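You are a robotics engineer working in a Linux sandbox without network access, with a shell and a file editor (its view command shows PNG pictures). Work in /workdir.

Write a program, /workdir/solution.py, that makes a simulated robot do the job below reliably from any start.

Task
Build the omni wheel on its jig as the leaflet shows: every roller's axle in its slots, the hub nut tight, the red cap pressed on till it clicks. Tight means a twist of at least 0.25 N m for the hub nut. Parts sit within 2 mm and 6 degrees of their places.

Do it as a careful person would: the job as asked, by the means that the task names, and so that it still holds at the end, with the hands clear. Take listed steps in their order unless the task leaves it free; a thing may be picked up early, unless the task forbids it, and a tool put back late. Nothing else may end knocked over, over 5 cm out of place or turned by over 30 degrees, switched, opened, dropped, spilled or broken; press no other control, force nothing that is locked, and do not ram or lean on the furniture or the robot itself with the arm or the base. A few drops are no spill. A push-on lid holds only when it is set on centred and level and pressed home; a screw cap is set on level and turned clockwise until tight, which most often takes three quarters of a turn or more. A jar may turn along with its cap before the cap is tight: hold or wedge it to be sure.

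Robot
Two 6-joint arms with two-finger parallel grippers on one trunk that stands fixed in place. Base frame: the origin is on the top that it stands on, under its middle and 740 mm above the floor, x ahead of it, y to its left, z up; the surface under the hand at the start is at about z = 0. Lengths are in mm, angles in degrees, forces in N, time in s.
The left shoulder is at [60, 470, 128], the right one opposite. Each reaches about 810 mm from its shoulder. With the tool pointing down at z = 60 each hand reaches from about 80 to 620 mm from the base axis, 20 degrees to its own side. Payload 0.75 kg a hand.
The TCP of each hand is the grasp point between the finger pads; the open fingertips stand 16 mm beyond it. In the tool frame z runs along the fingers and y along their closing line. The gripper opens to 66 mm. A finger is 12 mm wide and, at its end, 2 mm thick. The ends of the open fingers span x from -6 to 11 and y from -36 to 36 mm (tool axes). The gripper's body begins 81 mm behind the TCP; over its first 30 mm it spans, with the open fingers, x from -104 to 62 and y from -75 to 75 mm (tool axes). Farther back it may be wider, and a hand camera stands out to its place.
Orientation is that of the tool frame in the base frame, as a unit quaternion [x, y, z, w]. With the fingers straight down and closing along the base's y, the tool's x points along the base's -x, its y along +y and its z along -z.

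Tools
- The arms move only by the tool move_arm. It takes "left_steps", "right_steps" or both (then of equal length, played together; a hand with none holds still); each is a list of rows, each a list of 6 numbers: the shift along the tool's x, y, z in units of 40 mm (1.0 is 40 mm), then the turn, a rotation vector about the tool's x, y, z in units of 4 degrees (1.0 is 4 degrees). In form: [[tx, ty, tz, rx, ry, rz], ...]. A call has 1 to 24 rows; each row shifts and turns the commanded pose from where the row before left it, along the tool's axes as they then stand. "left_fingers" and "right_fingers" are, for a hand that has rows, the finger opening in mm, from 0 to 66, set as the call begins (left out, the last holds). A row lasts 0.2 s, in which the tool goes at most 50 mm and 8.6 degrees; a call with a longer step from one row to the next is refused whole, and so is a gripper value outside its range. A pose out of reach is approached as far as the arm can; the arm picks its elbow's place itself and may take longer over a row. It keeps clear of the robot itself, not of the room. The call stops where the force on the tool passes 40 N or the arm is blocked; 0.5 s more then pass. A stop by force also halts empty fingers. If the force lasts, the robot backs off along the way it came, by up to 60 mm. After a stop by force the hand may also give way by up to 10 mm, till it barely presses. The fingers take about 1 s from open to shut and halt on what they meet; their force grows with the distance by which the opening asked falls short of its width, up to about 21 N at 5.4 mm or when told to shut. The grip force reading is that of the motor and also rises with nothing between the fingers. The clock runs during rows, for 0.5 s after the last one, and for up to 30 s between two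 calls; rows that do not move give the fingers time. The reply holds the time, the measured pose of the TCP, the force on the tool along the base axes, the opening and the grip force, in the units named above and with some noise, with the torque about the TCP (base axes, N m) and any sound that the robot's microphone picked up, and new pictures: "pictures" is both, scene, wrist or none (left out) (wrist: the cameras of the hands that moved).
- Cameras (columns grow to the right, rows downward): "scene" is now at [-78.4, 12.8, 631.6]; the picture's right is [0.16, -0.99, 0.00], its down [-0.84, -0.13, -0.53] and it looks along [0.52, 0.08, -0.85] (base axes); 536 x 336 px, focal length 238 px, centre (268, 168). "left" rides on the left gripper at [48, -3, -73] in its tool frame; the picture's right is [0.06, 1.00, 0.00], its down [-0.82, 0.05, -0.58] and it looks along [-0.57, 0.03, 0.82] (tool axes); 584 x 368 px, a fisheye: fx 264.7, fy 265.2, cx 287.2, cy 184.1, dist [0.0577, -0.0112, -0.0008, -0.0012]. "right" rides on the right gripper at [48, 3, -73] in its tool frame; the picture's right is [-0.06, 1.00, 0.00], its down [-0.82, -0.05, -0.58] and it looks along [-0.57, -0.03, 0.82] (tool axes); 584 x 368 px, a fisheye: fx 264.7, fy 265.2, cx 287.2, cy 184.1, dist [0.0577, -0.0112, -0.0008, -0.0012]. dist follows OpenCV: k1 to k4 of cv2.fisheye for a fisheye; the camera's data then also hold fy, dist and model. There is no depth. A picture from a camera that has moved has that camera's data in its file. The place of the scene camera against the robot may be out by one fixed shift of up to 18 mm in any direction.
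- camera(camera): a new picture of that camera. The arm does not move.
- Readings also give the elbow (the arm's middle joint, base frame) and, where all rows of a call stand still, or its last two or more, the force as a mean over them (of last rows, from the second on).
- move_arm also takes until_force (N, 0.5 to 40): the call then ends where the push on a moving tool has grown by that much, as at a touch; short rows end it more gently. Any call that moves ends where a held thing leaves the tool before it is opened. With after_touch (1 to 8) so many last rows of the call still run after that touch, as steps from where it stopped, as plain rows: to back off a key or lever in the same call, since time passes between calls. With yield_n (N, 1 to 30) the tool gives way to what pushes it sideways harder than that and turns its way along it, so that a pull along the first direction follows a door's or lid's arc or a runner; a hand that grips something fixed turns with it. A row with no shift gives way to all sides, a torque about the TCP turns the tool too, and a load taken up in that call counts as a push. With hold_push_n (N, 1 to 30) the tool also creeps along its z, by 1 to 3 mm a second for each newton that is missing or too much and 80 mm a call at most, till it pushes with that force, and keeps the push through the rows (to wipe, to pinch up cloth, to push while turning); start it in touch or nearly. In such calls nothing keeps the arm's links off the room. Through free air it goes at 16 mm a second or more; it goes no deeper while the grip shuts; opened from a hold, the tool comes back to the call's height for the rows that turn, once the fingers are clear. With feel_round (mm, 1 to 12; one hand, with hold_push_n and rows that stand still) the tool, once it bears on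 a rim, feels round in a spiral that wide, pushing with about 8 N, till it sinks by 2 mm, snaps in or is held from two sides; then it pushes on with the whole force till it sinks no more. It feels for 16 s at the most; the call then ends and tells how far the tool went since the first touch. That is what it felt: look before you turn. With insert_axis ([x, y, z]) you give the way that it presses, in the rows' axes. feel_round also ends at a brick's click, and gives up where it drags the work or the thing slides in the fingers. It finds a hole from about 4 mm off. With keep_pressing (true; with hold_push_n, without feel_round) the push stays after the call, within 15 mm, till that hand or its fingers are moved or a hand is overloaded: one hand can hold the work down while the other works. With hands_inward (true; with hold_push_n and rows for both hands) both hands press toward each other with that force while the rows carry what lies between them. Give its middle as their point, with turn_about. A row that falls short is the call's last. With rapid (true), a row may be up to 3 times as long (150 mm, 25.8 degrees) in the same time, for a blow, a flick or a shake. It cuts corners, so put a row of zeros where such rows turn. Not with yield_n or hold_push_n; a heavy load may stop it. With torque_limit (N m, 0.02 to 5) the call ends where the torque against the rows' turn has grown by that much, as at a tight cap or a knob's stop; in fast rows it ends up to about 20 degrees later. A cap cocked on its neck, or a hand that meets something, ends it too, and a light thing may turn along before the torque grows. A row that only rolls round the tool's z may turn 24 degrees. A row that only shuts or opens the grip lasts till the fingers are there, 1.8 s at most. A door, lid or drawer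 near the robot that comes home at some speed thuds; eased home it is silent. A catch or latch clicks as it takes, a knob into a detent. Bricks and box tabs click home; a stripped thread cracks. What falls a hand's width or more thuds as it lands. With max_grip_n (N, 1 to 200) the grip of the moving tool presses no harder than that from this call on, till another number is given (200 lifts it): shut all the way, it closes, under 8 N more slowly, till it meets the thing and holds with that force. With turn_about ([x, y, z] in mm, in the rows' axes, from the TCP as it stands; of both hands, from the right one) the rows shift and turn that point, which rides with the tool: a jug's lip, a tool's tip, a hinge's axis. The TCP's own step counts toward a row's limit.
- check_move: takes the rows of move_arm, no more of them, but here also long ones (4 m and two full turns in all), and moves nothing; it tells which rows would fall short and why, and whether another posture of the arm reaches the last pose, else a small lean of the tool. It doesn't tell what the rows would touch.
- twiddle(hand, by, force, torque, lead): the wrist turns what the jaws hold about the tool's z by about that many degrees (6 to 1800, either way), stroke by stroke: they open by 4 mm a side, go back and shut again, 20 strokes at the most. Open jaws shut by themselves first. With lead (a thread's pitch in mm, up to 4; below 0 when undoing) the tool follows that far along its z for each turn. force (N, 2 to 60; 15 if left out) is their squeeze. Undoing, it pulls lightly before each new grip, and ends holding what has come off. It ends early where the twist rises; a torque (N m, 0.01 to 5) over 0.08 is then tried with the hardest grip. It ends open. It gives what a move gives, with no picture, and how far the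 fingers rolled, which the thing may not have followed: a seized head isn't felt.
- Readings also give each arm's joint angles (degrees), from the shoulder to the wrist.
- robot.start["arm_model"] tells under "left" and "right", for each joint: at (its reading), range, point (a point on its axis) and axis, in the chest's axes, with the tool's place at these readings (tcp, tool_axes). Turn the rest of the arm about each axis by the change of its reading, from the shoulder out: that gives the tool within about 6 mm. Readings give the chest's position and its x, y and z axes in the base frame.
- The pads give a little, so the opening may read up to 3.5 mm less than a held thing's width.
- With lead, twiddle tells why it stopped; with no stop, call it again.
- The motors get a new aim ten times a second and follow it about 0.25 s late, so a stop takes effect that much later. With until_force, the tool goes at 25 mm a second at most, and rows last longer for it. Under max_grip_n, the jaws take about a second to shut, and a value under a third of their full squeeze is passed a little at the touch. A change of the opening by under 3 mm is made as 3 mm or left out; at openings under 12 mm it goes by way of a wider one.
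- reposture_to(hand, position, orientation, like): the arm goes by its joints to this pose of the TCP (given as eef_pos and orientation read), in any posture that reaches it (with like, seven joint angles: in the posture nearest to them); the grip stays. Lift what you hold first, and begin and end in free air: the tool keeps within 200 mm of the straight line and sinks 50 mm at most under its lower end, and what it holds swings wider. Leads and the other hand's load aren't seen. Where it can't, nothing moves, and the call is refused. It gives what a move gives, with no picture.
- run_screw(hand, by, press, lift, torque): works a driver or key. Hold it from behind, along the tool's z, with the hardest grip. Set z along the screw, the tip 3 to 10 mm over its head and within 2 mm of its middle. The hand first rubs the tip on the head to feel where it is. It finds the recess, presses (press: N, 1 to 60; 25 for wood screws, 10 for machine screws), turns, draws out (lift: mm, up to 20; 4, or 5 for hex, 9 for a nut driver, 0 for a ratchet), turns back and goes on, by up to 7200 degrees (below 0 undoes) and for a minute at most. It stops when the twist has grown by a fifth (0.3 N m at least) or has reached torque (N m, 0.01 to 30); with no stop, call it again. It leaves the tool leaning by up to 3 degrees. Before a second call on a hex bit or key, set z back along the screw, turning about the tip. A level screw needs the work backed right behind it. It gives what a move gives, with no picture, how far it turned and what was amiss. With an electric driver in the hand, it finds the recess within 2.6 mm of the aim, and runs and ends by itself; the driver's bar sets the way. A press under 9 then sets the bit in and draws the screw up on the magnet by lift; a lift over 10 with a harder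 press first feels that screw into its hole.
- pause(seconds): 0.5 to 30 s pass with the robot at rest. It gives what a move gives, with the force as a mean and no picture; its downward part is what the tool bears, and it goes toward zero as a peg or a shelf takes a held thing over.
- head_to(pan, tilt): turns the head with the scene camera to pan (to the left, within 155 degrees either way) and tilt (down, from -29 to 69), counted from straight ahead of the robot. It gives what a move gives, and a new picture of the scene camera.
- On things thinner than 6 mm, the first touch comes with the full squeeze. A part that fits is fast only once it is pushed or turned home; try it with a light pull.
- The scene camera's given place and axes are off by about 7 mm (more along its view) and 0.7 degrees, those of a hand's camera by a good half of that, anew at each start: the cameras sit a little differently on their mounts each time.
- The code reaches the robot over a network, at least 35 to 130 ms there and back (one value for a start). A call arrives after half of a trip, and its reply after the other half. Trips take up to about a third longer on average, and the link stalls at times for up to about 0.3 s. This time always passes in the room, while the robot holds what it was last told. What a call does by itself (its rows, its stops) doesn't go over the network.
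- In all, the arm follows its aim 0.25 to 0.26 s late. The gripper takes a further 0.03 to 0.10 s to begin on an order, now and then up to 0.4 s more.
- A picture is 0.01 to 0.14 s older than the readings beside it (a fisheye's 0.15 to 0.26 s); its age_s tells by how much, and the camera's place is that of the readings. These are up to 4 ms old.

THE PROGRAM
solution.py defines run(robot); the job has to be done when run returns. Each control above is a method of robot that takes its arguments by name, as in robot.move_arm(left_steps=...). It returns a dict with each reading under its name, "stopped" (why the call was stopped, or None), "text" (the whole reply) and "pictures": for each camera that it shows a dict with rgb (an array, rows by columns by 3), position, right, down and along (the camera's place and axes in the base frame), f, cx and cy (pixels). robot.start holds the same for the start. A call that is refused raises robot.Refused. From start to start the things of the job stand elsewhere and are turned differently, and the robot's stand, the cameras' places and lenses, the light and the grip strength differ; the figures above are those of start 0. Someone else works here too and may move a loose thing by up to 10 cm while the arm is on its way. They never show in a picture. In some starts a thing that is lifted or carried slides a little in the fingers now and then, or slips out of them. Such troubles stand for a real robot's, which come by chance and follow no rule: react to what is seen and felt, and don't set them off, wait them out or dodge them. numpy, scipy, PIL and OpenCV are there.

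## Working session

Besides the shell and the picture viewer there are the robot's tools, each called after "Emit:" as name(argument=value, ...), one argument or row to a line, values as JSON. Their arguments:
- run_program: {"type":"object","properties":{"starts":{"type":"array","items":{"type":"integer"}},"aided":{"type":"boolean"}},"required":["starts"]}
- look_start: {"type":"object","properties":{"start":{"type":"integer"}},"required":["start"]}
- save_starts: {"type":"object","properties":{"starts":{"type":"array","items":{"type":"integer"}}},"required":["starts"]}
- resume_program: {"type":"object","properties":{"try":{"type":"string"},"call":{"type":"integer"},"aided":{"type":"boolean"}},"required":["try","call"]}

Start 0 reads:
t: 0.0
left_eef_pos: [288.2, 206.4, 276.9]
left_orientation: [0.001, 1.0, 0.003, -0.003]
left_force: [-0.3, -0.3, 0.0]
left_wrist_torque: [0.0, -0.01, -0.03]
left_grip_width: 65.9
left_grasp_force: 0.0
left_joint angles: [49.1, -1.1, 0.0, 82.0, 0.0, 99.6, 49.0]
left_elbow: [95.0, 429.1, 428.8]
right_eef_pos: [288.6, -28.4, 248.9]
right_orientation: [-0.001, 1.0, -0.006, -0.003]
right_force: [0.1, 1.2, 0.7]
right_wrist_torque: [0.0, 0.03, -0.02]
right_grip_width: 65.9
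right_grasp_force: 0.0
right_joint angles: [62.6, 34.9, 0.0, 33.9, 0.1, 112.0, 62.5]
right_elbow: [160.9, -273.9, 340.1]
chest position: [0.1, 0.0, 127.7]
chest axes: [[1.0, -0.0002, 0.0], [0.0002, 1.0, 0.0], [0.0, 0.0, 1.0]]
head pan, tilt: [8.9, 58.1]
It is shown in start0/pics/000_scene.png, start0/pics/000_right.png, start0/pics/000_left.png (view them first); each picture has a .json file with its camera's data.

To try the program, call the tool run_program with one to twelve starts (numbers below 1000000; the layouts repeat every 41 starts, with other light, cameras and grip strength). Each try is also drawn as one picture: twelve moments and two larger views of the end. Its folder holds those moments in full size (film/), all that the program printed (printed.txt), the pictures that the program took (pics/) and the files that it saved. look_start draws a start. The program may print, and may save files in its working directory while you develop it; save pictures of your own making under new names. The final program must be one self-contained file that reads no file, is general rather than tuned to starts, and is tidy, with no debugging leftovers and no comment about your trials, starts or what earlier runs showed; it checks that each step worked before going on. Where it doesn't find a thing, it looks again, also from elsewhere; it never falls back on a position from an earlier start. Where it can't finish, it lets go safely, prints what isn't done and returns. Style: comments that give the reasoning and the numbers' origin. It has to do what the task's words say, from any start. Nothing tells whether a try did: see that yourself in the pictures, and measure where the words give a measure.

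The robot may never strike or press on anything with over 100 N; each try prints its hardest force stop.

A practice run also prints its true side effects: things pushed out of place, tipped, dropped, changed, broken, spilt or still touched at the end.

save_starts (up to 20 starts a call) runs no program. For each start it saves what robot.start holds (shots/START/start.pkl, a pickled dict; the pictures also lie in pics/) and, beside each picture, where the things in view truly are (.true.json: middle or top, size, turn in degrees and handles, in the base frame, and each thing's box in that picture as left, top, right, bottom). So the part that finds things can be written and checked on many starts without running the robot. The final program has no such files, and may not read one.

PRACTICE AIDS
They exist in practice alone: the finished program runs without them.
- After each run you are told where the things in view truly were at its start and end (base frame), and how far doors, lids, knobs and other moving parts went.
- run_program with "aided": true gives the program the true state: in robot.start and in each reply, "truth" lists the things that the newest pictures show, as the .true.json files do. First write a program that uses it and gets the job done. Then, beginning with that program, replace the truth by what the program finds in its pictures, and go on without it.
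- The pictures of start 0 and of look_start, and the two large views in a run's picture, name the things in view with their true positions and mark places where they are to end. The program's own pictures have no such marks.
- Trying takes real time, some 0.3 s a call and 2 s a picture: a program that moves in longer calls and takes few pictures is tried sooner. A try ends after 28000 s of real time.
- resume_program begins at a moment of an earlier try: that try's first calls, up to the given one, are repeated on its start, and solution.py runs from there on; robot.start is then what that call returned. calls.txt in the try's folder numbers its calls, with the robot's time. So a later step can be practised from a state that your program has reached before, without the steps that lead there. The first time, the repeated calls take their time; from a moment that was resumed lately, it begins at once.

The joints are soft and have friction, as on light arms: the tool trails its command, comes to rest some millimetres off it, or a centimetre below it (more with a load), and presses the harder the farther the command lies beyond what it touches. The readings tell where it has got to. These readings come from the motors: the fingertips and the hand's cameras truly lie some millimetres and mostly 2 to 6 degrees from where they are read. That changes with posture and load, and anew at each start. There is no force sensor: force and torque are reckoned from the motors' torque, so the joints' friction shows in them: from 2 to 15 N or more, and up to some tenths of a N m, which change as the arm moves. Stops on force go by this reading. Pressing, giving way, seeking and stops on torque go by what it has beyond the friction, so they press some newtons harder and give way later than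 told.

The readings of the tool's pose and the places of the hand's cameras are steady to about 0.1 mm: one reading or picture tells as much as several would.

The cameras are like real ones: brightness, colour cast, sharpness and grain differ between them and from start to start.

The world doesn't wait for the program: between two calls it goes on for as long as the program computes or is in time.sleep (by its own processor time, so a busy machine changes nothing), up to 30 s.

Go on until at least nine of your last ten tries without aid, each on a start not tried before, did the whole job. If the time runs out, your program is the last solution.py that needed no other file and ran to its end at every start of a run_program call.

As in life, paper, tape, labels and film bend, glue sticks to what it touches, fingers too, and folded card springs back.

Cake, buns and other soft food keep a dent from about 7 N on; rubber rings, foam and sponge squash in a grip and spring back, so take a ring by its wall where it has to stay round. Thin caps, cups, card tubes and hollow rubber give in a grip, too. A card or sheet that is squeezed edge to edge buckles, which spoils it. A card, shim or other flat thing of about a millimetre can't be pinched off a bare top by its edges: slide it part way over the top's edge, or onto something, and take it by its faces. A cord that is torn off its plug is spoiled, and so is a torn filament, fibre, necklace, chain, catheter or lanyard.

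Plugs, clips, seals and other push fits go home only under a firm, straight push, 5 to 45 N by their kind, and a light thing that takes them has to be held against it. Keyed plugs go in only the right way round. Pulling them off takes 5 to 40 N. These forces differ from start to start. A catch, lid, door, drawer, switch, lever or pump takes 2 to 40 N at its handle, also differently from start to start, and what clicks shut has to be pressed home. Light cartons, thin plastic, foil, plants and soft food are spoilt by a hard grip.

```bash
cd /workdir; ls -laR . | head -50; cat start0/pics/*.json; nproc; free -g; python3 -c "import numpy, scipy, cv2, PIL; print(numpy.__version__, scipy.__version__, cv2.__version__, PIL.__version__)"
```

```text
.:
total 16
drwxr-xr-x  4 agent agent 4096 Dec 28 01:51 .
drwxr-xr-x 22 root  root  4096 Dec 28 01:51 ..
drwxr-xr-x  2 agent agent 4096 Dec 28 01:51 pics
drwxr-xr-x  3 agent agent 4096 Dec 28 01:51 start0

./pics:
total 8
drwxr-xr-x 2 agent agent 4096 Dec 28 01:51 .
drwxr-xr-x 4 agent agent 4096 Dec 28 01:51 ..

./start0:
total 12
drwxr-xr-x 3 agent agent 4096 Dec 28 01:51 .
drwxr-xr-x 4 agent agent 4096 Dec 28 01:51 ..
drwxr-xr-x 2 agent agent 4096 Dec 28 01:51 pics

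./start0/pics:
total 940
drwxr-xr-x 2 agent agent   4096 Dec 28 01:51 .
drwxr-xr-x 3 agent agent   4096 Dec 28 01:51 ..
-rw-r--r-- 1 agent agent    270 Jan  1  1970 000_left.json
-rw-r--r-- 1 agent agent 321576 Jan  1  1970 000_left.png
-rw-r--r-- 1 agent agent    274 Jan  1  1970 000_right.json
-rw-r--r-- 1 agent agent 312738 Jan  1  1970 000_right.png
-rw-r--r-- 1 agent agent    193 Jan  1  1970 000_scene.json
-rw-r--r-- 1 agent agent 302631 Jan  1  1970 000_scene.png
{"position": [241.0, 203.5, 349.3], "right": [-0.059, 0.9983, 0.006], "down": [0.8189, 0.045, 0.5722], "along": [0.5709, 0.0386, -0.8201], "f": 264.7, "cx": 287.2, "cy": 184.1, "fy": 265.2, "dist": [0.0577, -0.0112, -0.0008, -0.0012], "model": "fisheye", "age_s": 0.192}{"position": [240.9, -25.8, 322.2], "right": [0.0572, 0.9983, -0.0129], "down": [0.8199, -0.0396, 0.571], "along": [0.5695, -0.0433, -0.8208], "f": 264.7, "cx": 287.2, "cy": 184.1, "fy": 265.2, "dist": [0.0577, -0.0112, -0.0008, -0.0012], "model": "fisheye", "age_s": 0.171}{"position": [-78.4, 12.8, 631.6], "right": [0.1551, -0.9879, 0.0], "down": [-0.8387, -0.1317, -0.5285], "along": [0.5221, 0.082, -0.8489], "f": 237.6, "cx": 268.0, "cy": 168.0, "age_s": 0.038}2
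               total        used        free      shared  buff/cache   available
Mem:               3           0           3           0           0           3
Swap:              0           0           0
2.3.5 1.16.1 4.12.0 12.3.0
```

View /workdir/start0/pics/000_scene.png

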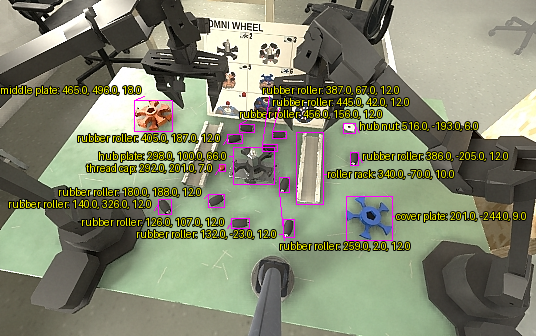

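View /workdir/start0/pics/000_right.png

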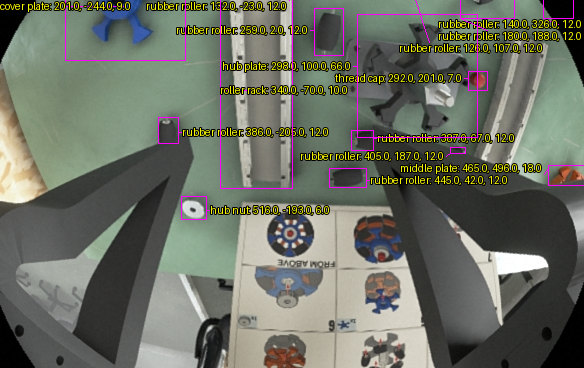

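View /workdir/start0/pics/000_left.png

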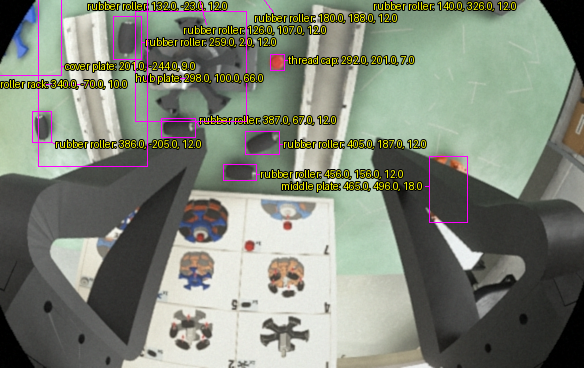

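Emit:
save_starts(
  starts=[0,1,2,3,4,5,6,7,8,9,10,11,12,13,14,15,16,17,18,19],
)

```text
shots/0: start.pkl, pics/000_scene.true.json, pics/000_right.true.json, pics/000_left.true.json
shots/1: start.pkl, pics/000_scene.true.json, pics/000_right.true.json, pics/000_left.true.json
shots/2: start.pkl, pics/000_scene.true.json, pics/000_right.true.json, pics/000_left.true.json
shots/3: start.pkl, pics/000_scene.true.json, pics/000_right.true.json, pics/000_left.true.json
shots/4: start.pkl, pics/000_scene.true.json, pics/000_right.true.json, pics/000_left.true.json
shots/5: start.pkl, pics/000_scene.true.json, pics/000_right.true.json, pics/000_left.true.json
shots/6: start.pkl, pics/000_scene.true.json, pics/000_right.true.json, pics/000_left.true.json
shots/7: start.pkl, pics/000_scene.true.json, pics/000_right.true.json, pics/000_left.true.json
shots/8: start.pkl, pics/000_scene.true.json, pics/000_right.true.json, pics/000_left.true.json
shots/9: start.pkl, pics/000_scene.true.json, pics/000_right.true.json, pics/000_left.true.json
shots/10: start.pkl, pics/000_scene.true.json, pics/000_right.true.json, pics/000_left.true.json
shots/11: start.pkl, pics/000_scene.true.json, pics/000_right.true.json, pics/000_left.true.json
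shots/12: start.pkl, pics/000_scene.true.json, pics/000_right.true.json, pics/000_left.true.json
shots/13: start.pkl, pics/000_scene.true.json, pics/000_right.true.json, pics/000_left.true.json
shots/14: start.pkl, pics/000_scene.true.json, pics/000_right.true.json, pics/000_left.true.json
shots/15: start.pkl, pics/000_scene.true.json, pics/000_right.true.json, pics/000_left.true.json
shots/16: start.pkl, pics/000_scene.true.json, pics/000_right.true.json, pics/000_left.true.json
shots/17: start.pkl, pics/000_scene.true.json, pics/000_right.true.json, pics/000_left.true.json
shots/18: start.pkl, pics/000_scene.true.json, pics/000_right.true.json, pics/000_left.true.json
shots/19: start.pkl, pics/000_scene.true.json, pics/000_right.true.json, pics/000_left.true.json
```

Emit:
look_start(
  start=1,
)

```text
t: 0.0
left_eef_pos: [298.4, 191.0, 289.4]
left_orientation: [0.001, 1.0, 0.004, -0.003]
left_force: [-0.6, 0.3, -0.9]
left_wrist_torque: [0.0, -0.04, -0.01]
left_grip_width: 66.1
left_grasp_force: 0.0
left_joint angles: [49.5, 3.3, 0.0, 74.2, 0.0, 103.2, 49.3]
left_elbow: [110.1, 412.0, 424.0]
right_eef_pos: [343.4, -87.7, 249.5]
right_orientation: [0.0, 1.0, -0.005, -0.003]
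right_force: [0.2, 0.3, 0.2]
right_wrist_torque: [0.0, -0.01, -0.02]
right_grip_width: 66.1
right_grasp_force: 0.1
right_joint angles: [53.5, 27.2, 0.0, 47.1, 0.0, 106.5, 53.4]
right_elbow: [172.7, -316.9, 368.1]
chest position: [-0.0, 0.1, 127.9]
chest axes: [[1.0, -0.0002, 0.0], [0.0002, 1.0, 0.0], [0.0, 0.0, 1.0]]
head pan, tilt: [7.1, 61.5]
pictures: runs/002_start1/pics/000_scene.png, runs/002_start1/pics/000_right.png, runs/002_start1/pics/000_left.png
```

```bash
cd /workdir; cat shots/0/pics/000_scene.true.json; echo; ls shots/0 shots/0/pics; python3 -c "
import pickle
s=pickle.load(open('shots/0/start.pkl','rb'))
for k,v in s.items():
    if k=='pictures':
        for c,p in v.items(): print(c,{a:(b if a!='rgb' else b.shape) for a,b in p.items()})
    else: print(k,':',v)
"
```

```text
{"time_s": 0.0, "things": [{"name": "rubber roller", "centre": [140.0, 326.0, 12.0], "size": [50.0, 24.0, 24.0], "yaw": -132.0, "tilt": 0, "foot_top_z": [0.0, 24.0], "box": [158, 199, 171, 214]}, {"name": "rubber roller", "centre": [132.0, -23.0, 12.0], "size": [50.0, 24.0, 24.0], "yaw": 171.0, "tilt": 0, "foot_top_z": [0.0, 24.0], "box": [283, 219, 294, 237]}, {"name": "rubber roller", "centre": [180.0, 188.0, 12.0], "size": [50.0, 24.0, 24.0], "yaw": -50.0, "tilt": 0, "foot_top_z": [0.0, 24.0], "box": [208, 194, 224, 207]}, {"name": "rubber roller", "centre": [126.0, 107.0, 12.0], "size": [50.0, 24.0, 24.0], "yaw": 104.0, "tilt": 0, "foot_top_z": [0.0, 24.0], "box": [231, 218, 249, 228]}, {"name": "rubber roller", "centre": [456.0, 156.0, 12.0], "size": [50.0, 24.0, 24.0], "yaw": -92.0, "tilt": 0, "foot_top_z": [0.0, 24.0], "box": [239, 124, 254, 132]}, {"name": "rubber roller", "centre": [445.0, 42.0, 12.0], "size": [50.0, 24.0, 24.0], "yaw": -78.0, "tilt": 0, "foot_top_z": [0.0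, 24.0], "box": [272, 131, 286, 138]}, {"name": "rubber roller", "centre": [259.0, 2.0, 12.0], "size": [50.0, 24.0, 24.0], "yaw": 170.0, "tilt": 0, "foot_top_z": [0.0, 24.0], "box": [279, 177, 289, 192]}, {"name": "rubber roller", "centre": [386.0, -205.0, 12.0], "size": [50.0, 24.0, 24.0], "yaw": 171.0, "tilt": 0, "foot_top_z": [0.0, 24.0], "box": [350, 152, 358, 165]}, {"name": "rubber roller", "centre": [405.0, 187.0, 12.0], "size": [50.0, 24.0, 24.0], "yaw": 119.0, "tilt": 0, "foot_top_z": [0.0, 24.0], "box": [227, 134, 242, 143]}, {"name": "rubber roller", "centre": [387.0, 67.0, 12.0], "size": [50.0, 24.0, 24.0], "yaw": 96.0, "tilt": 0, "foot_top_z": [0.0, 24.0], "box": [262, 144, 277, 151]}, {"name": "middle plate", "centre": [465.0, 496.0, 18.0], "size": [123.0, 123.0, 36.0], "yaw": -142.0, "tilt": 0, "foot_top_z": [0.0, 36.0], "box": [134, 100, 172, 131]}, {"name": "cover plate", "centre": [201.0, -244.0, 9.0], "size": [123.0, 119.0, 19.0], "yaw": -140.0, "tilt": 0, "foot_top_z": [0.0, 19.0], "box": [346, 196, 392, 240]}, {"name": "hub nut", "centre": [516.0, -193.0, 6.0], "size": [38.0, 38.0, 12.0], "yaw": -17.0, "tilt": 0, "foot_top_z": [0.0, 12.0], "box": [343, 123, 355, 133]}, {"name": "thread cap", "centre": [292.0, 201.0, 7.0], "size": [18.0, 18.0, 14.0], "yaw": -89.0, "tilt": 0, "foot_top_z": [0.0, 14.0], "box": [219, 164, 225, 171]}, {"name": "hub plate", "centre": [298.0, 100.0, 66.0], "size": [122.0, 119.0, 95.0], "yaw": -90.0, "tilt": 0, "foot_top_z": [18.0, 114.0], "box": [233, 147, 274, 184]}, {"name": "roller rack", "centre": [340.0, -70.0, 10.0], "size": [64.0, 244.0, 20.0], "yaw": -90.0, "tilt": 0, "foot_top_z": [0.0, 20.0], "box": [296, 132, 323, 204]}]}
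shots/0:
pics
start.pkl

shots/0/pics:
000_left.json
000_left.png
000_left.true.json
000_right.json
000_right.png
000_right.true.json
000_scene.json
000_scene.png
000_scene.true.json
stopped : None
text : t: 0.0
left_eef_pos: [288.2, 206.4, 276.9]
left_orientation: [0.001, 1.0, 0.003, -0.003]
left_force: [-0.3, -0.3, 0.0]
left_wrist_torque: [0.0, -0.01, -0.03]
left_grip_width: 65.9
left_grasp_force: 0.0
left_joint angles: [49.1, -1.1, 0.0, 82.0, 0.0, 99.6, 49.0]
left_elbow: [95.0, 429.1, 428.8]
right_eef_pos: [288.6, -28.4, 248.9]
right_orientation: [-0.001, 1.0, -0.006, -0.003]
right_force: [0.1, 1.2, 0.7]
right_wrist_torque: [0.0, 0.03, -0.02]
right_grip_width: 65.9
right_grasp_force: 0.0
right_joint angles: [62.6, 34.9, 0.0, 33.9, 0.1, 112.0, 62.5]
right_elbow: [160.9, -273.9, 340.1]
chest position: [0.1, 0.0, 127.7]
chest axes: [[1.0, -0.0002, 0.0], [0.0002, 1.0, 0.0], [0.0, 0.0, 1.0]]
head pan, tilt: [8.9, 58.1]
t : 0.0
left_eef_pos : [288.2, 206.4, 276.9]
left_orientation : [0.001, 1.0, 0.003, -0.003]
left_force : [-0.3, -0.3, 0.0]
left_wrist_torque : [0.0, -0.01, -0.03]
left_grip_width : 65.9
left_grasp_force : 0.0
left_joint angles : [49.1, -1.1, 0.0, 82.0, 0.0, 99.6, 49.0]
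left_elbow : [95.0, 429.1, 428.8]
right_eef_pos : [288.6, -28.4, 248.9]
right_orientation : [-0.001, 1.0, -0.006, -0.003]
right_force : [0.1, 1.2, 0.7]
right_wrist_torque : [0.0, 0.03, -0.02]
right_grip_width : 65.9
right_grasp_force : 0.0
right_joint angles : [62.6, 34.9, 0.0, 33.9, 0.1, 112.0, 62.5]
right_elbow : [160.9, -273.9, 340.1]
chest position : [0.1, 0.0, 127.7]
chest axes : [[1.0, -0.0002, 0.0], [0.0002, 1.0, 0.0], [0.0, 0.0, 1.0]]
head pan, tilt : [8.9, 58.1]
scene {'position': array([-78.4,  12.8, 631.6]), 'right': array([ 0.1551, -0.9879,  0.    ]), 'down': array([-0.8387, -0.1317, -0.5285]), 'along': array([ 0.5221,  0.082 , -0.8489]), 'f': 237.6, 'cx': 268.0, 'cy': 168.0, 'age_s': 0.038, 'rgb': (336, 536, 3)}
right {'position': array([240.9, -25.8, 322.2]), 'right': array([ 0.0572,  0.9983, -0.0129]), 'down': array([ 0.8199, -0.0396,  0.571 ]), 'along': array([ 0.5695, -0.0433, -0.8208]), 'f': 264.7, 'cx': 287.2, 'cy': 184.1, 'fy': 265.2, 'dist': array([ 0.0577, -0.0112, -0.0008, -0.0012]), 'model': 'fisheye', 'age_s': 0.171, 'rgb': (368, 584, 3)}
left {'position': array([241. , 203.5, 349.3]), 'right': array([-0.059 ,  0.9983,  0.006 ]), 'down': array([0.8189, 0.045 , 0.5722]), 'along': array([ 0.5709,  0.0386, -0.8201]), 'f': 264.7, 'cx': 287.2, 'cy': 184.1, 'fy': 265.2, 'dist': array([ 0.0577, -0.0112, -0.0008, -0.0012]), 'model': 'fisheye', 'age_s': 0.192, 'rgb': (368, 584, 3)}
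arm_model : {'left': {'at': [49.1, -1.14, 0.0, 82.04, 0.0, 99.59, 49.0], 'range': [[-175.0, 175.0], [-104.0, 70.0], [0.0, 0.0], [2.0, 178.0], [-175.0, 175.0], [-105.0, 126.0], [-175.0, 175.0]], 'point': [[60.0, 470.0, -48.0], [60.0, 470.0, 0.0], [60.0, 470.0, 0.0], [95.1, 429.5, 301.2], [224.4, 280.2, 332.8], [289.0, 205.6, 348.6], [288.4, 206.3, 243.9]], 'axis': [[0.0, 0.0, -1.0], [0.7559, 0.6547, 0.0], [0.0, 0.0, 0.0], [0.7559, 0.6547, 0.0], [-0.6465, 0.7464, -0.1582], [0.7559, 0.6547, 0.0], [0.0056, -0.0064, 1.0]], 'slides': [False, False, False, False, False, False, False], 'tcp': [288.0, 206.9, 148.9], 'tool_axes': [[-1.0, 0.001, 0.0048], [0.0011, 1.0, 0.0064], [-0.0048, 0.0064, -1.0]]}, 'right': {'at': [62.61, 34.87, 0.0, 33.93, 0.06, 112.03, 62.46], 'range': [[-175.0, 175.0], [-104.0, 70.0], [0.0, 0.0], [2.0, 178.0], [-175.0, 175.0], [-105.0, 126.0], [-175.0, 175.0]], 'point': [[60.0, -470.0, -48.0], [60.0, -470.0, 0.0], [60.0, -470.0, 0.0], [161.4, -274.3, 212.1], [247.1, -108.8, 284.5], [290.0, -26.0, 320.7], [289.2, -27.3, 215.9]], 'axis': [[0.0, 0.0, 1.0], [-0.8879, 0.46, 0.0], [0.0, 0.0, 0.0], [-0.8879, 0.46, 0.0], [0.4289, 0.8278, 0.3617], [-0.8881, 0.4597, 0.001], [-0.0075, -0.0123, -0.9999]], 'slides': [False, False, False, False, False, False, False], 'tcp': [288.6, -28.5, 120.9], 'tool_axes': [[-1.0, -0.0023, 0.0068], [-0.0024, 0.9999, -0.0123], [-0.0067, -0.0123, -0.9999]]}}
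```

View /workdir/runs/002_start1/pics/000_scene.png

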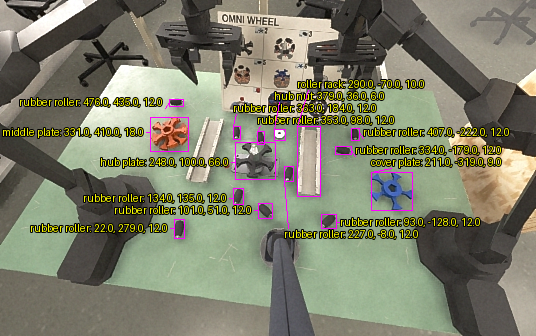

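```bash
cd /workdir; mkdir -p v; cat > up.py <<'E'
import sys, cv2
def up(src,dst,k=3,box=None,rot=False):
    im=cv2.imread(src)
    if box: im=im[box[1]:box[3],box[0]:box[2]]
    if rot: im=im[::-1,::-1]
    cv2.imwrite(dst,cv2.resize(im,None,fx=k,fy=k,interpolation=cv2.INTER_CUBIC))
if __name__=='__main__':
    a=sys.argv
    up(a[1],a[2],float(a[3]) if len(a)>3 else 3,[int(x) for x in a[4].split(',')] if len(a)>4 and a[4]!='-' else None, len(a)>5)
E
python3 up.py shots/0/pics/000_scene.png v/a.png 3; python3 up.py shots/0/pics/000_right.png v/b.png 2.5 - r;  python3 up.py shots/0/pics/000_left.png v/c.png 2.5 - r
python3 - <<'E'
import json,glob
for s in range(20):
    d={}
    for c in ['scene','left','right']:
        for t in json.load(open(f'shots/{s}/pics/000_{c}.true.json'))['things']:
            d[(t['name'],tuple(t['centre']))]=t
    print(s, len([k for k in d if k[0]=='rubber roller']), [(k[0],k[1],v['yaw'],v['size']) for k,v in d.items() if k[0]!='rubber roller'])
E
```

```text
0 10 [('middle plate', (465.0, 496.0, 18.0), -142.0, [123.0, 123.0, 36.0]), ('cover plate', (201.0, -244.0, 9.0), -140.0, [123.0, 119.0, 19.0]), ('hub nut', (516.0, -193.0, 6.0), -17.0, [38.0, 38.0, 12.0]), ('thread cap', (292.0, 201.0, 7.0), -89.0, [18.0, 18.0, 14.0]), ('hub plate', (298.0, 100.0, 66.0), -90.0, [122.0, 119.0, 95.0]), ('roller rack', (340.0, -70.0, 10.0), -90.0, [64.0, 244.0, 20.0])]
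1 10 [('middle plate', (331.0, 410.0, 18.0), -22.0, [123.0, 123.0, 36.0]), ('cover plate', (211.0, -319.0, 9.0), 100.0, [123.0, 119.0, 19.0]), ('hub nut', (379.0, 36.0, 6.0), 88.0, [38.0, 38.0, 12.0]), ('thread cap', (236.0, 192.0, 7.0), 26.0, [18.0, 18.0, 14.0]), ('roller rack', (290.0, -70.0, 10.0), -90.0, [64.0, 244.0, 20.0]), ('hub plate', (248.0, 100.0, 66.0), -90.0, [122.0, 119.0, 95.0])]
2 10 [('middle plate', (241.0, 519.0, 18.0), 122.0, [123.0, 123.0, 36.0]), ('cover plate', (332.0, -246.0, 9.0), 37.0, [123.0, 119.0, 19.0]), ('hub nut', (575.0, -188.0, 6.0), 122.0, [38.0, 38.0, 12.0]), ('thread cap', (181.0, 263.0, 7.0), -50.0, [18.0, 18.0, 14.0]), ('hub plate', (298.0, 100.0, 66.0), -90.0, [122.0, 119.0, 95.0]), ('roller rack', (340.0, 270.0, 10.0), -90.0, [64.0, 244.0, 20.0])]
3 10 [('middle plate', (174.0, 305.0, 18.0), -75.0, [123.0, 123.0, 36.0]), ('cover plate', (237.0, -474.0, 9.0), 120.0, [123.0, 119.0, 19.0]), ('hub nut', (139.0, -81.0, 6.0), -14.0, [38.0, 38.0, 12.0]), ('thread cap', (406.0, 241.0, 7.0), -9.0, [18.0, 18.0, 14.0]), ('roller rack', (290.0, 120.0, 10.0), -90.0, [64.0, 244.0, 20.0]), ('hub plate', (248.0, -50.0, 66.0), -90.0, [122.0, 119.0, 95.0])]
4 10 [('middle plate', (275.0, 447.0, 18.0), 8.0, [123.0, 123.0, 36.0]), ('cover plate', (190.0, -268.0, 9.0), 98.0, [123.0, 119.0, 19.0]), ('hub nut', (427.0, -352.0, 6.0), -177.0, [38.0, 38.0, 12.0]), ('thread cap', (359.0, 351.0, 7.0), 147.0, [18.0, 18.0, 14.0]), ('hub plate', (298.0, 50.0, 66.0), -90.0, [122.0, 119.0, 95.0]), ('roller rack', (340.0, -120.0, 10.0), -90.0, [64.0, 244.0, 20.0])]
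5 10 [('middle plate', (74.0, 281.0, 18.0), -8.0, [123.0, 123.0, 36.0]), ('cover plate', (181.0, -322.0, 9.0), -137.0, [123.0, 119.0, 19.0]), ('hub nut', (366.0, -224.0, 6.0), -39.0, [38.0, 38.0, 12.0]), ('thread cap', (396.0, 304.0, 7.0), -174.0, [18.0, 18.0, 14.0]), ('roller rack', (290.0, -120.0, 10.0), -90.0, [64.0, 244.0, 20.0]), ('hub plate', (248.0, 50.0, 66.0), -90.0, [122.0, 119.0, 95.0])]
6 10 [('middle plate', (253.0, 484.0, 18.0), 51.0, [123.0, 123.0, 36.0]), ('cover plate', (482.0, -215.0, 9.0), -67.0, [123.0, 119.0, 19.0]), ('hub nut', (425.0, 109.0, 6.0), -96.0, [38.0, 38.0, 12.0]), ('thread cap', (329.0, 196.0, 7.0), 136.0, [18.0, 18.0, 14.0]), ('hub plate', (298.0, 100.0, 66.0), -90.0, [122.0, 119.0, 95.0]), ('roller rack', (340.0, -70.0, 10.0), -90.0, [64.0, 244.0, 20.0])]
7 10 [('middle plate', (266.0, 406.0, 18.0), -166.0, [123.0, 123.0, 36.0]), ('cover plate', (205.0, -357.0, 9.0), 175.0, [123.0, 119.0, 19.0]), ('hub nut', (169.0, -226.0, 6.0), 64.0, [38.0, 38.0, 12.0]), ('thread cap', (432.0, -63.0, 7.0), 32.0, [18.0, 18.0, 14.0]), ('roller rack', (340.0, 170.0, 10.0), -90.0, [64.0, 244.0, 20.0]), ('hub plate', (298.0, 0.0, 66.0), -90.0, [122.0, 119.0, 95.0])]
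8 10 [('middle plate', (320.0, 363.0, 18.0), -92.0, [123.0, 123.0, 36.0]), ('cover plate', (119.0, -285.0, 9.0), -113.0, [123.0, 119.0, 19.0]), ('hub nut', (298.0, -46.0, 6.0), -104.0, [38.0, 38.0, 12.0]), ('thread cap', (363.0, -35.0, 7.0), -131.0, [18.0, 18.0, 14.0]), ('hub plate', (298.0, 50.0, 66.0), -90.0, [122.0, 119.0, 95.0]), ('roller rack', (340.0, -120.0, 10.0), -90.0, [64.0, 244.0, 20.0])]
9 10 [('middle plate', (262.0, 337.0, 18.0), -2.0, [123.0, 123.0, 36.0]), ('cover plate', (245.0, -378.0, 9.0), 109.0, [123.0, 119.0, 19.0]), ('hub nut', (487.0, -344.0, 6.0), 73.0, [38.0, 38.0, 12.0]), ('thread cap', (206.0, 19.0, 7.0), 74.0, [18.0, 18.0, 14.0]), ('roller rack', (300.0, -209.0, 10.0), -85.0, [64.0, 244.0, 20.0]), ('roller rack', (290.0, 120.0, 10.0), -90.0, [64.0, 244.0, 20.0])]
10 10 [('middle plate', (332.0, 379.0, 18.0), 110.0, [123.0, 123.0, 36.0]), ('cover plate', (166.0, -306.0, 9.0), 176.0, [123.0, 119.0, 19.0]), ('hub nut', (542.0, -325.0, 6.0), -91.0, [38.0, 38.0, 12.0]), ('thread cap', (519.0, 343.0, 7.0), -144.0, [18.0, 18.0, 14.0]), ('roller rack', (340.0, -170.0, 10.0), -90.0, [64.0, 244.0, 20.0]), ('roller rack', (340.0, 170.0, 10.0), -90.0, [64.0, 244.0, 20.0])]
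11 10 [('middle plate', (342.0, 481.0, 18.0), 103.0, [123.0, 123.0, 36.0]), ('cover plate', (299.0, -310.0, 9.0), -158.0, [123.0, 119.0, 19.0]), ('hub nut', (432.0, 34.0, 6.0), 53.0, [38.0, 38.0, 12.0]), ('thread cap', (385.0, 148.0, 7.0), 109.0, [18.0, 18.0, 14.0]), ('hub plate', (298.0, 50.0, 66.0), -90.0, [122.0, 119.0, 95.0]), ('roller rack', (340.0, 220.0, 10.0), -90.0, [64.0, 244.0, 20.0])]
12 10 [('middle plate', (127.0, 264.0, 18.0), -170.0, [123.0, 123.0, 36.0]), ('cover plate', (334.0, -535.0, 9.0), 135.0, [123.0, 119.0, 19.0]), ('hub nut', (479.0, -419.0, 6.0), 14.0, [38.0, 38.0, 12.0]), ('thread cap', (413.0, 166.0, 7.0), -46.0, [18.0, 18.0, 14.0]), ('roller rack', (340.0, -270.0, 10.0), -90.0, [64.0, 244.0, 20.0]), ('hub plate', (298.0, -100.0, 66.0), -90.0, [122.0, 119.0, 95.0])]
13 10 [('middle plate', (215.0, 370.0, 18.0), 167.0, [123.0, 123.0, 36.0]), ('cover plate', (170.0, -333.0, 9.0), 6.0, [123.0, 119.0, 19.0]), ('hub nut', (440.0, -252.0, 6.0), 110.0, [38.0, 38.0, 12.0]), ('thread cap', (491.0, 234.0, 7.0), -111.0, [18.0, 18.0, 14.0]), ('hub plate', (298.0, 0.0, 66.0), -90.0, [122.0, 119.0, 95.0]), ('roller rack', (340.0, 170.0, 10.0), -90.0, [64.0, 244.0, 20.0])]
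14 10 [('middle plate', (353.0, 409.0, 18.0), -50.0, [123.0, 123.0, 36.0]), ('cover plate', (211.0, -347.0, 9.0), -25.0, [123.0, 119.0, 19.0]), ('hub nut', (383.0, -423.0, 6.0), 59.0, [38.0, 38.0, 12.0]), ('thread cap', (394.0, 22.0, 7.0), -66.0, [18.0, 18.0, 14.0]), ('hub plate', (298.0, 0.0, 66.0), -90.0, [122.0, 119.0, 95.0]), ('roller rack', (340.0, 170.0, 10.0), -90.0, [64.0, 244.0, 20.0])]
15 10 [('middle plate', (226.0, 315.0, 18.0), 147.0, [123.0, 123.0, 36.0]), ('cover plate', (271.0, -394.0, 9.0), -89.0, [123.0, 119.0, 19.0]), ('hub nut', (418.0, -323.0, 6.0), 118.0, [38.0, 38.0, 12.0]), ('thread cap', (82.0, 151.0, 7.0), 25.0, [18.0, 18.0, 14.0]), ('hub plate', (298.0, -50.0, 66.0), -90.0, [122.0, 119.0, 95.0]), ('roller rack', (343.0, -211.0, 10.0), -93.0, [64.0, 244.0, 20.0])]
16 10 [('middle plate', (300.0, 373.0, 18.0), -168.0, [123.0, 123.0, 36.0]), ('cover plate', (212.0, -287.0, 9.0), 99.0, [123.0, 119.0, 19.0]), ('hub nut', (357.0, -333.0, 6.0), -100.0, [38.0, 38.0, 12.0]), ('thread cap', (357.0, 75.0, 7.0), 60.0, [18.0, 18.0, 14.0]), ('hub plate', (248.0, 50.0, 66.0), -90.0, [122.0, 119.0, 95.0]), ('roller rack', (290.0, 220.0, 10.0), -90.0, [64.0, 244.0, 20.0])]
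17 10 [('middle plate', (208.0, 337.0, 18.0), 97.0, [123.0, 123.0, 36.0]), ('cover plate', (91.0, -252.0, 9.0), 47.0, [123.0, 119.0, 19.0]), ('hub nut', (423.0, -278.0, 6.0), -57.0, [38.0, 38.0, 12.0]), ('thread cap', (108.0, 101.0, 7.0), 172.0, [18.0, 18.0, 14.0]), ('hub plate', (298.0, 0.0, 66.0), -90.0, [122.0, 119.0, 95.0]), ('roller rack', (340.0, -170.0, 10.0), -90.0, [64.0, 244.0, 20.0])]
18 10 [('middle plate', (382.0, 546.0, 18.0), 153.0, [123.0, 123.0, 36.0]), ('cover plate', (261.0, -320.0, 9.0), -113.0, [123.0, 119.0, 19.0]), ('hub nut', (433.0, -230.0, 6.0), 176.0, [38.0, 38.0, 12.0]), ('thread cap', (364.0, 96.0, 7.0), -165.0, [18.0, 18.0, 14.0]), ('hub plate', (298.0, 100.0, 66.0), -90.0, [122.0, 119.0, 95.0]), ('roller rack', (340.0, -70.0, 10.0), -90.0, [64.0, 244.0, 20.0])]
19 10 [('middle plate', (232.0, 484.0, 18.0), 49.0, [123.0, 123.0, 36.0]), ('cover plate', (324.0, -263.0, 9.0), 91.0, [123.0, 119.0, 19.0]), ('hub nut', (228.0, 71.0, 6.0), 167.0, [38.0, 38.0, 12.0]), ('thread cap', (395.0, 167.0, 7.0), -177.0, [18.0, 18.0, 14.0]), ('hub plate', (298.0, 100.0, 66.0), -90.0, [122.0, 119.0, 95.0]), ('roller rack', (340.0, -70.0, 10.0), -90.0, [64.0, 244.0, 20.0])]
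```

View /workdir/v/a.png

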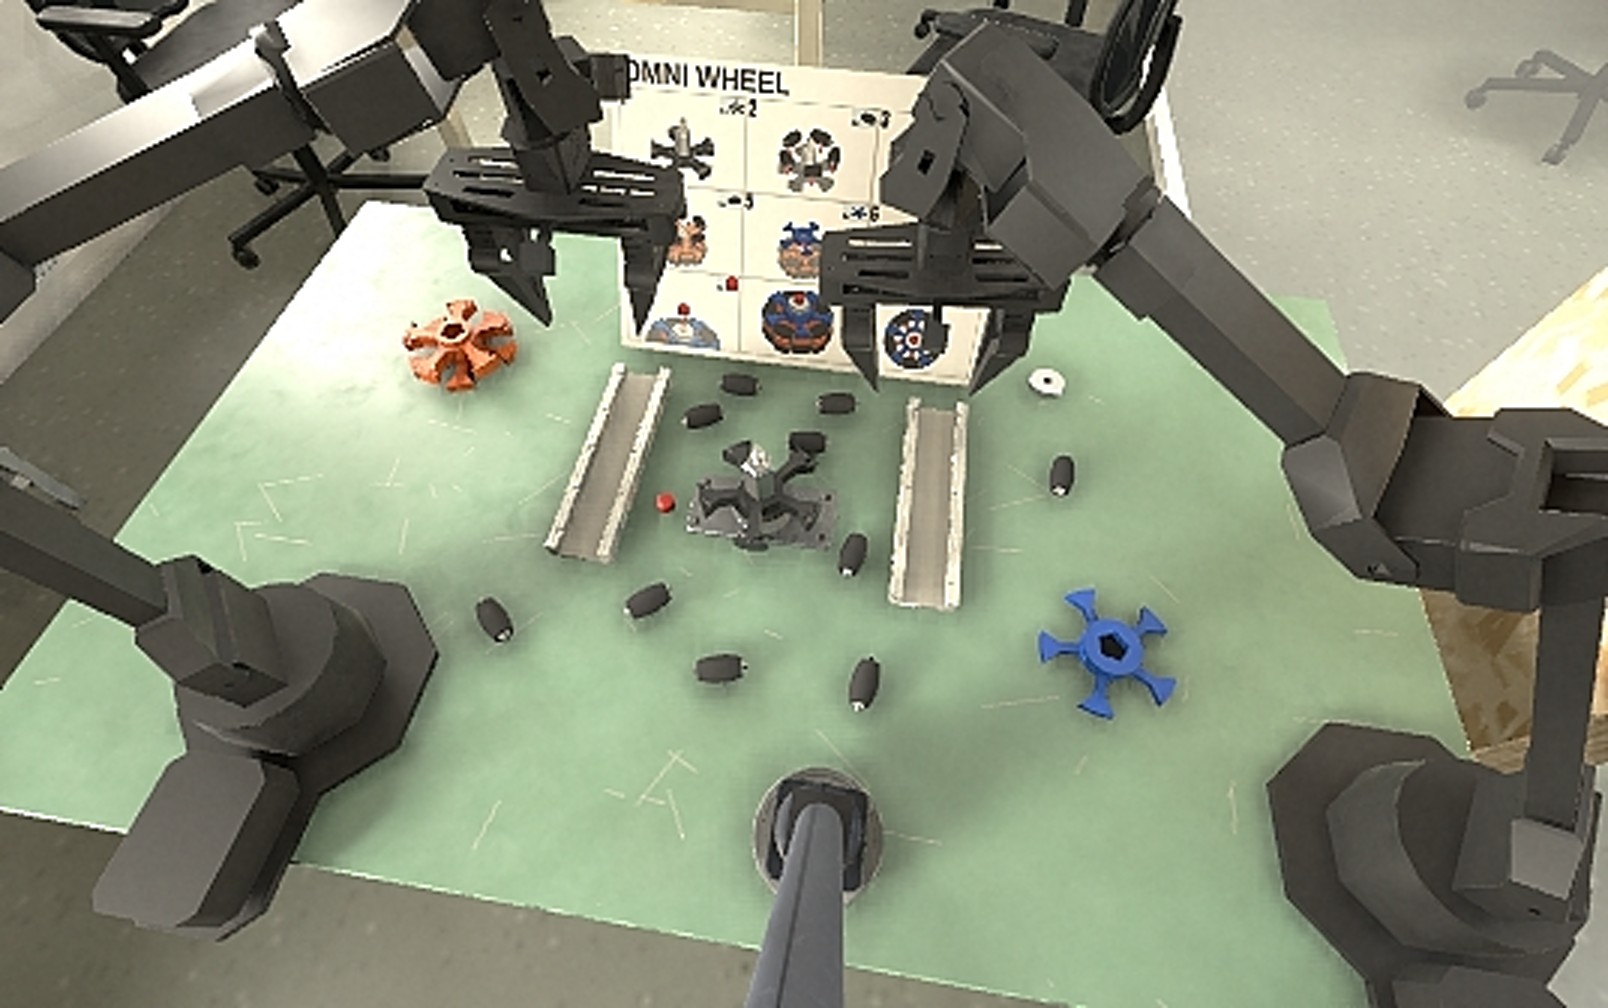

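View /workdir/v/b.png

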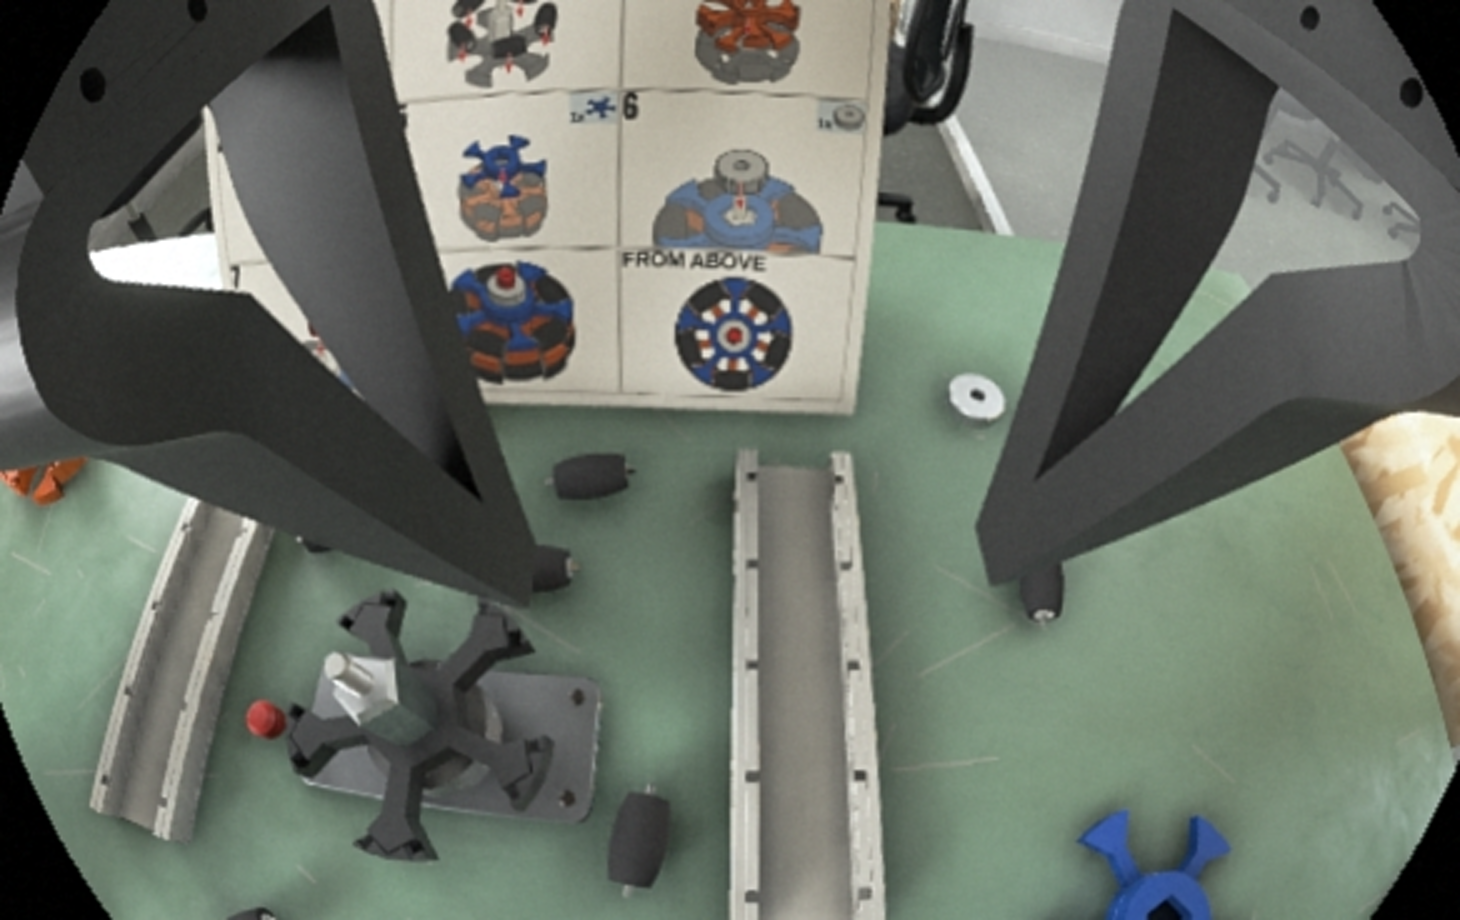

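View /workdir/v/c.png

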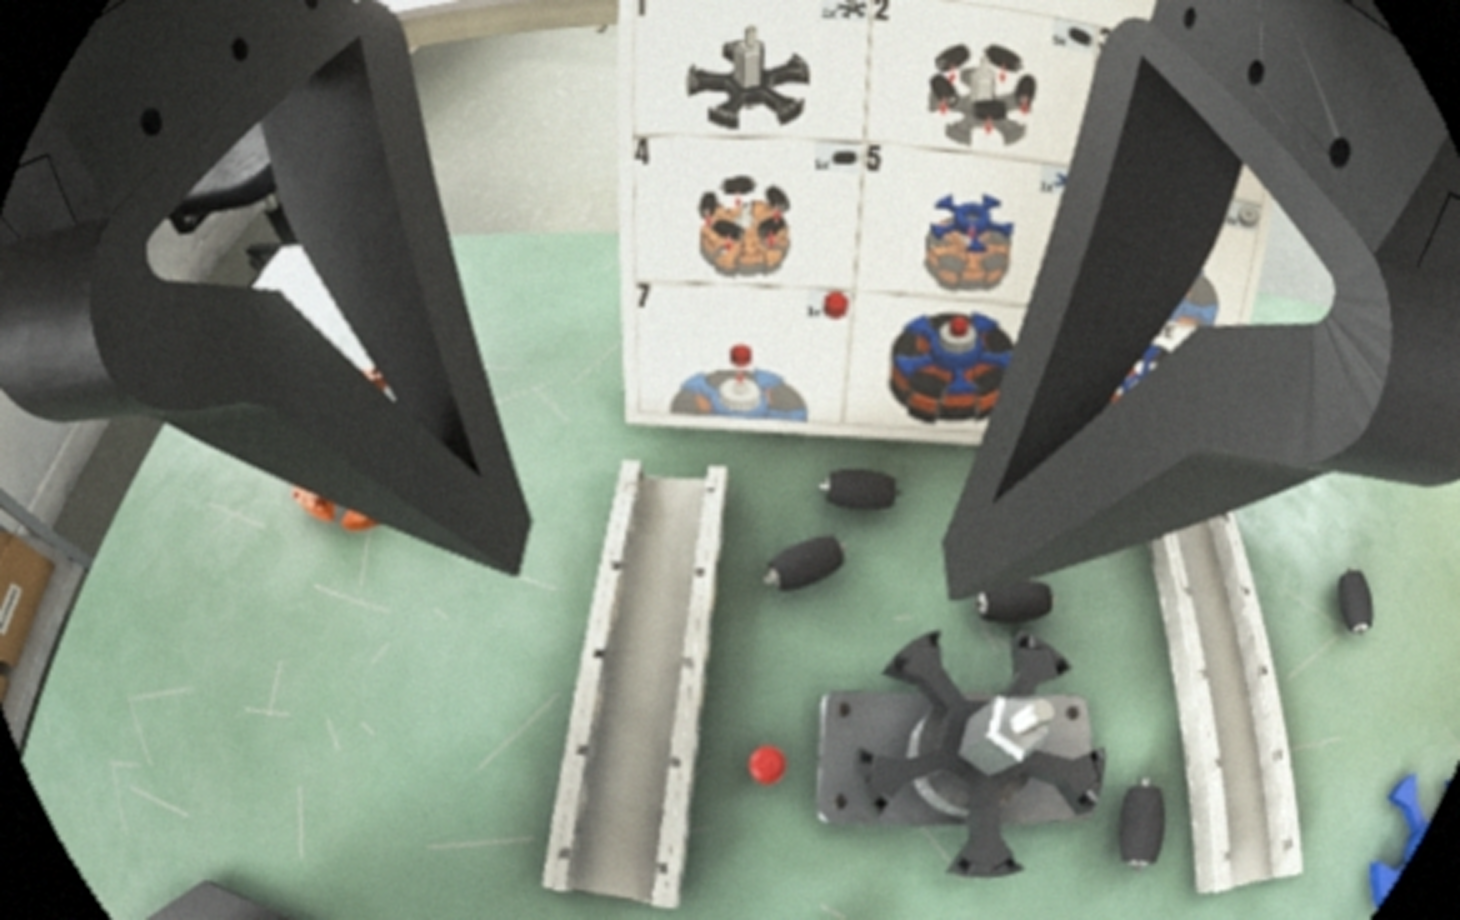

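Emit:
save_starts(
  starts=[20,21,22,23,24,25,26,27,28,29,30,31,32,33,34,35,36,37,38,39],
)

```text
shots/20: start.pkl, pics/000_scene.true.json, pics/000_right.true.json, pics/000_left.true.json
shots/21: start.pkl, pics/000_scene.true.json, pics/000_right.true.json, pics/000_left.true.json
shots/22: start.pkl, pics/000_scene.true.json, pics/000_right.true.json, pics/000_left.true.json
shots/23: start.pkl, pics/000_scene.true.json, pics/000_right.true.json, pics/000_left.true.json
shots/24: start.pkl, pics/000_scene.true.json, pics/000_right.true.json, pics/000_left.true.json
shots/25: start.pkl, pics/000_scene.true.json, pics/000_right.true.json, pics/000_left.true.json
shots/26: start.pkl, pics/000_scene.true.json, pics/000_right.true.json, pics/000_left.true.json
shots/27: start.pkl, pics/000_scene.true.json, pics/000_right.true.json, pics/000_left.true.json
shots/28: start.pkl, pics/000_scene.true.json, pics/000_right.true.json, pics/000_left.true.json
shots/29: start.pkl, pics/000_scene.true.json, pics/000_right.true.json, pics/000_left.true.json
shots/30: start.pkl, pics/000_scene.true.json, pics/000_right.true.json, pics/000_left.true.json
shots/31: start.pkl, pics/000_scene.true.json, pics/000_right.true.json, pics/000_left.true.json
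shots/32: start.pkl, pics/000_scene.true.json, pics/000_right.true.json, pics/000_left.true.json
shots/33: start.pkl, pics/000_scene.true.json, pics/000_right.true.json, pics/000_left.true.json
shots/34: start.pkl, pics/000_scene.true.json, pics/000_right.true.json, pics/000_left.true.json
shots/35: start.pkl, pics/000_scene.true.json, pics/000_right.true.json, pics/000_left.true.json
shots/36: start.pkl, pics/000_scene.true.json, pics/000_right.true.json, pics/000_left.true.json
shots/37: start.pkl, pics/000_scene.true.json, pics/000_right.true.json, pics/000_left.true.json
shots/38: start.pkl, pics/000_scene.true.json, pics/000_right.true.json, pics/000_left.true.json
shots/39: start.pkl, pics/000_scene.true.json, pics/000_right.true.json, pics/000_left.true.json
```

Emit:
save_starts(
  starts=[40,41,42,43,44,45,46,47,48,49,50,51,52,53,54,55,56,57,58,59],
)

```text
shots/40: start.pkl, pics/000_scene.true.json, pics/000_right.true.json, pics/000_left.true.json
shots/41: start.pkl, pics/000_scene.true.json, pics/000_right.true.json, pics/000_left.true.json
shots/42: start.pkl, pics/000_scene.true.json, pics/000_right.true.json, pics/000_left.true.json
shots/43: start.pkl, pics/000_scene.true.json, pics/000_right.true.json, pics/000_left.true.json
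shots/44: start.pkl, pics/000_scene.true.json, pics/000_right.true.json, pics/000_left.true.json
shots/45: start.pkl, pics/000_scene.true.json, pics/000_right.true.json, pics/000_left.true.json
shots/46: start.pkl, pics/000_scene.true.json, pics/000_right.true.json, pics/000_left.true.json
shots/47: start.pkl, pics/000_scene.true.json, pics/000_right.true.json, pics/000_left.true.json
shots/48: start.pkl, pics/000_scene.true.json, pics/000_right.true.json, pics/000_left.true.json
shots/49: start.pkl, pics/000_scene.true.json, pics/000_right.true.json, pics/000_left.true.json
shots/50: start.pkl, pics/000_scene.true.json, pics/000_right.true.json, pics/000_left.true.json
shots/51: start.pkl, pics/000_scene.true.json, pics/000_right.true.json, pics/000_left.true.json
shots/52: start.pkl, pics/000_scene.true.json, pics/000_right.true.json, pics/000_left.true.json
shots/53: start.pkl, pics/000_scene.true.json, pics/000_right.true.json, pics/000_left.true.json
shots/54: start.pkl, pics/000_scene.true.json, pics/000_right.true.json, pics/000_left.true.json
shots/55: start.pkl, pics/000_scene.true.json, pics/000_right.true.json, pics/000_left.true.json
shots/56: start.pkl, pics/000_scene.true.json, pics/000_right.true.json, pics/000_left.true.json
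shots/57: start.pkl, pics/000_scene.true.json, pics/000_right.true.json, pics/000_left.true.json
shots/58: start.pkl, pics/000_scene.true.json, pics/000_right.true.json, pics/000_left.true.json
shots/59: start.pkl, pics/000_scene.true.json, pics/000_right.true.json, pics/000_left.true.json
```

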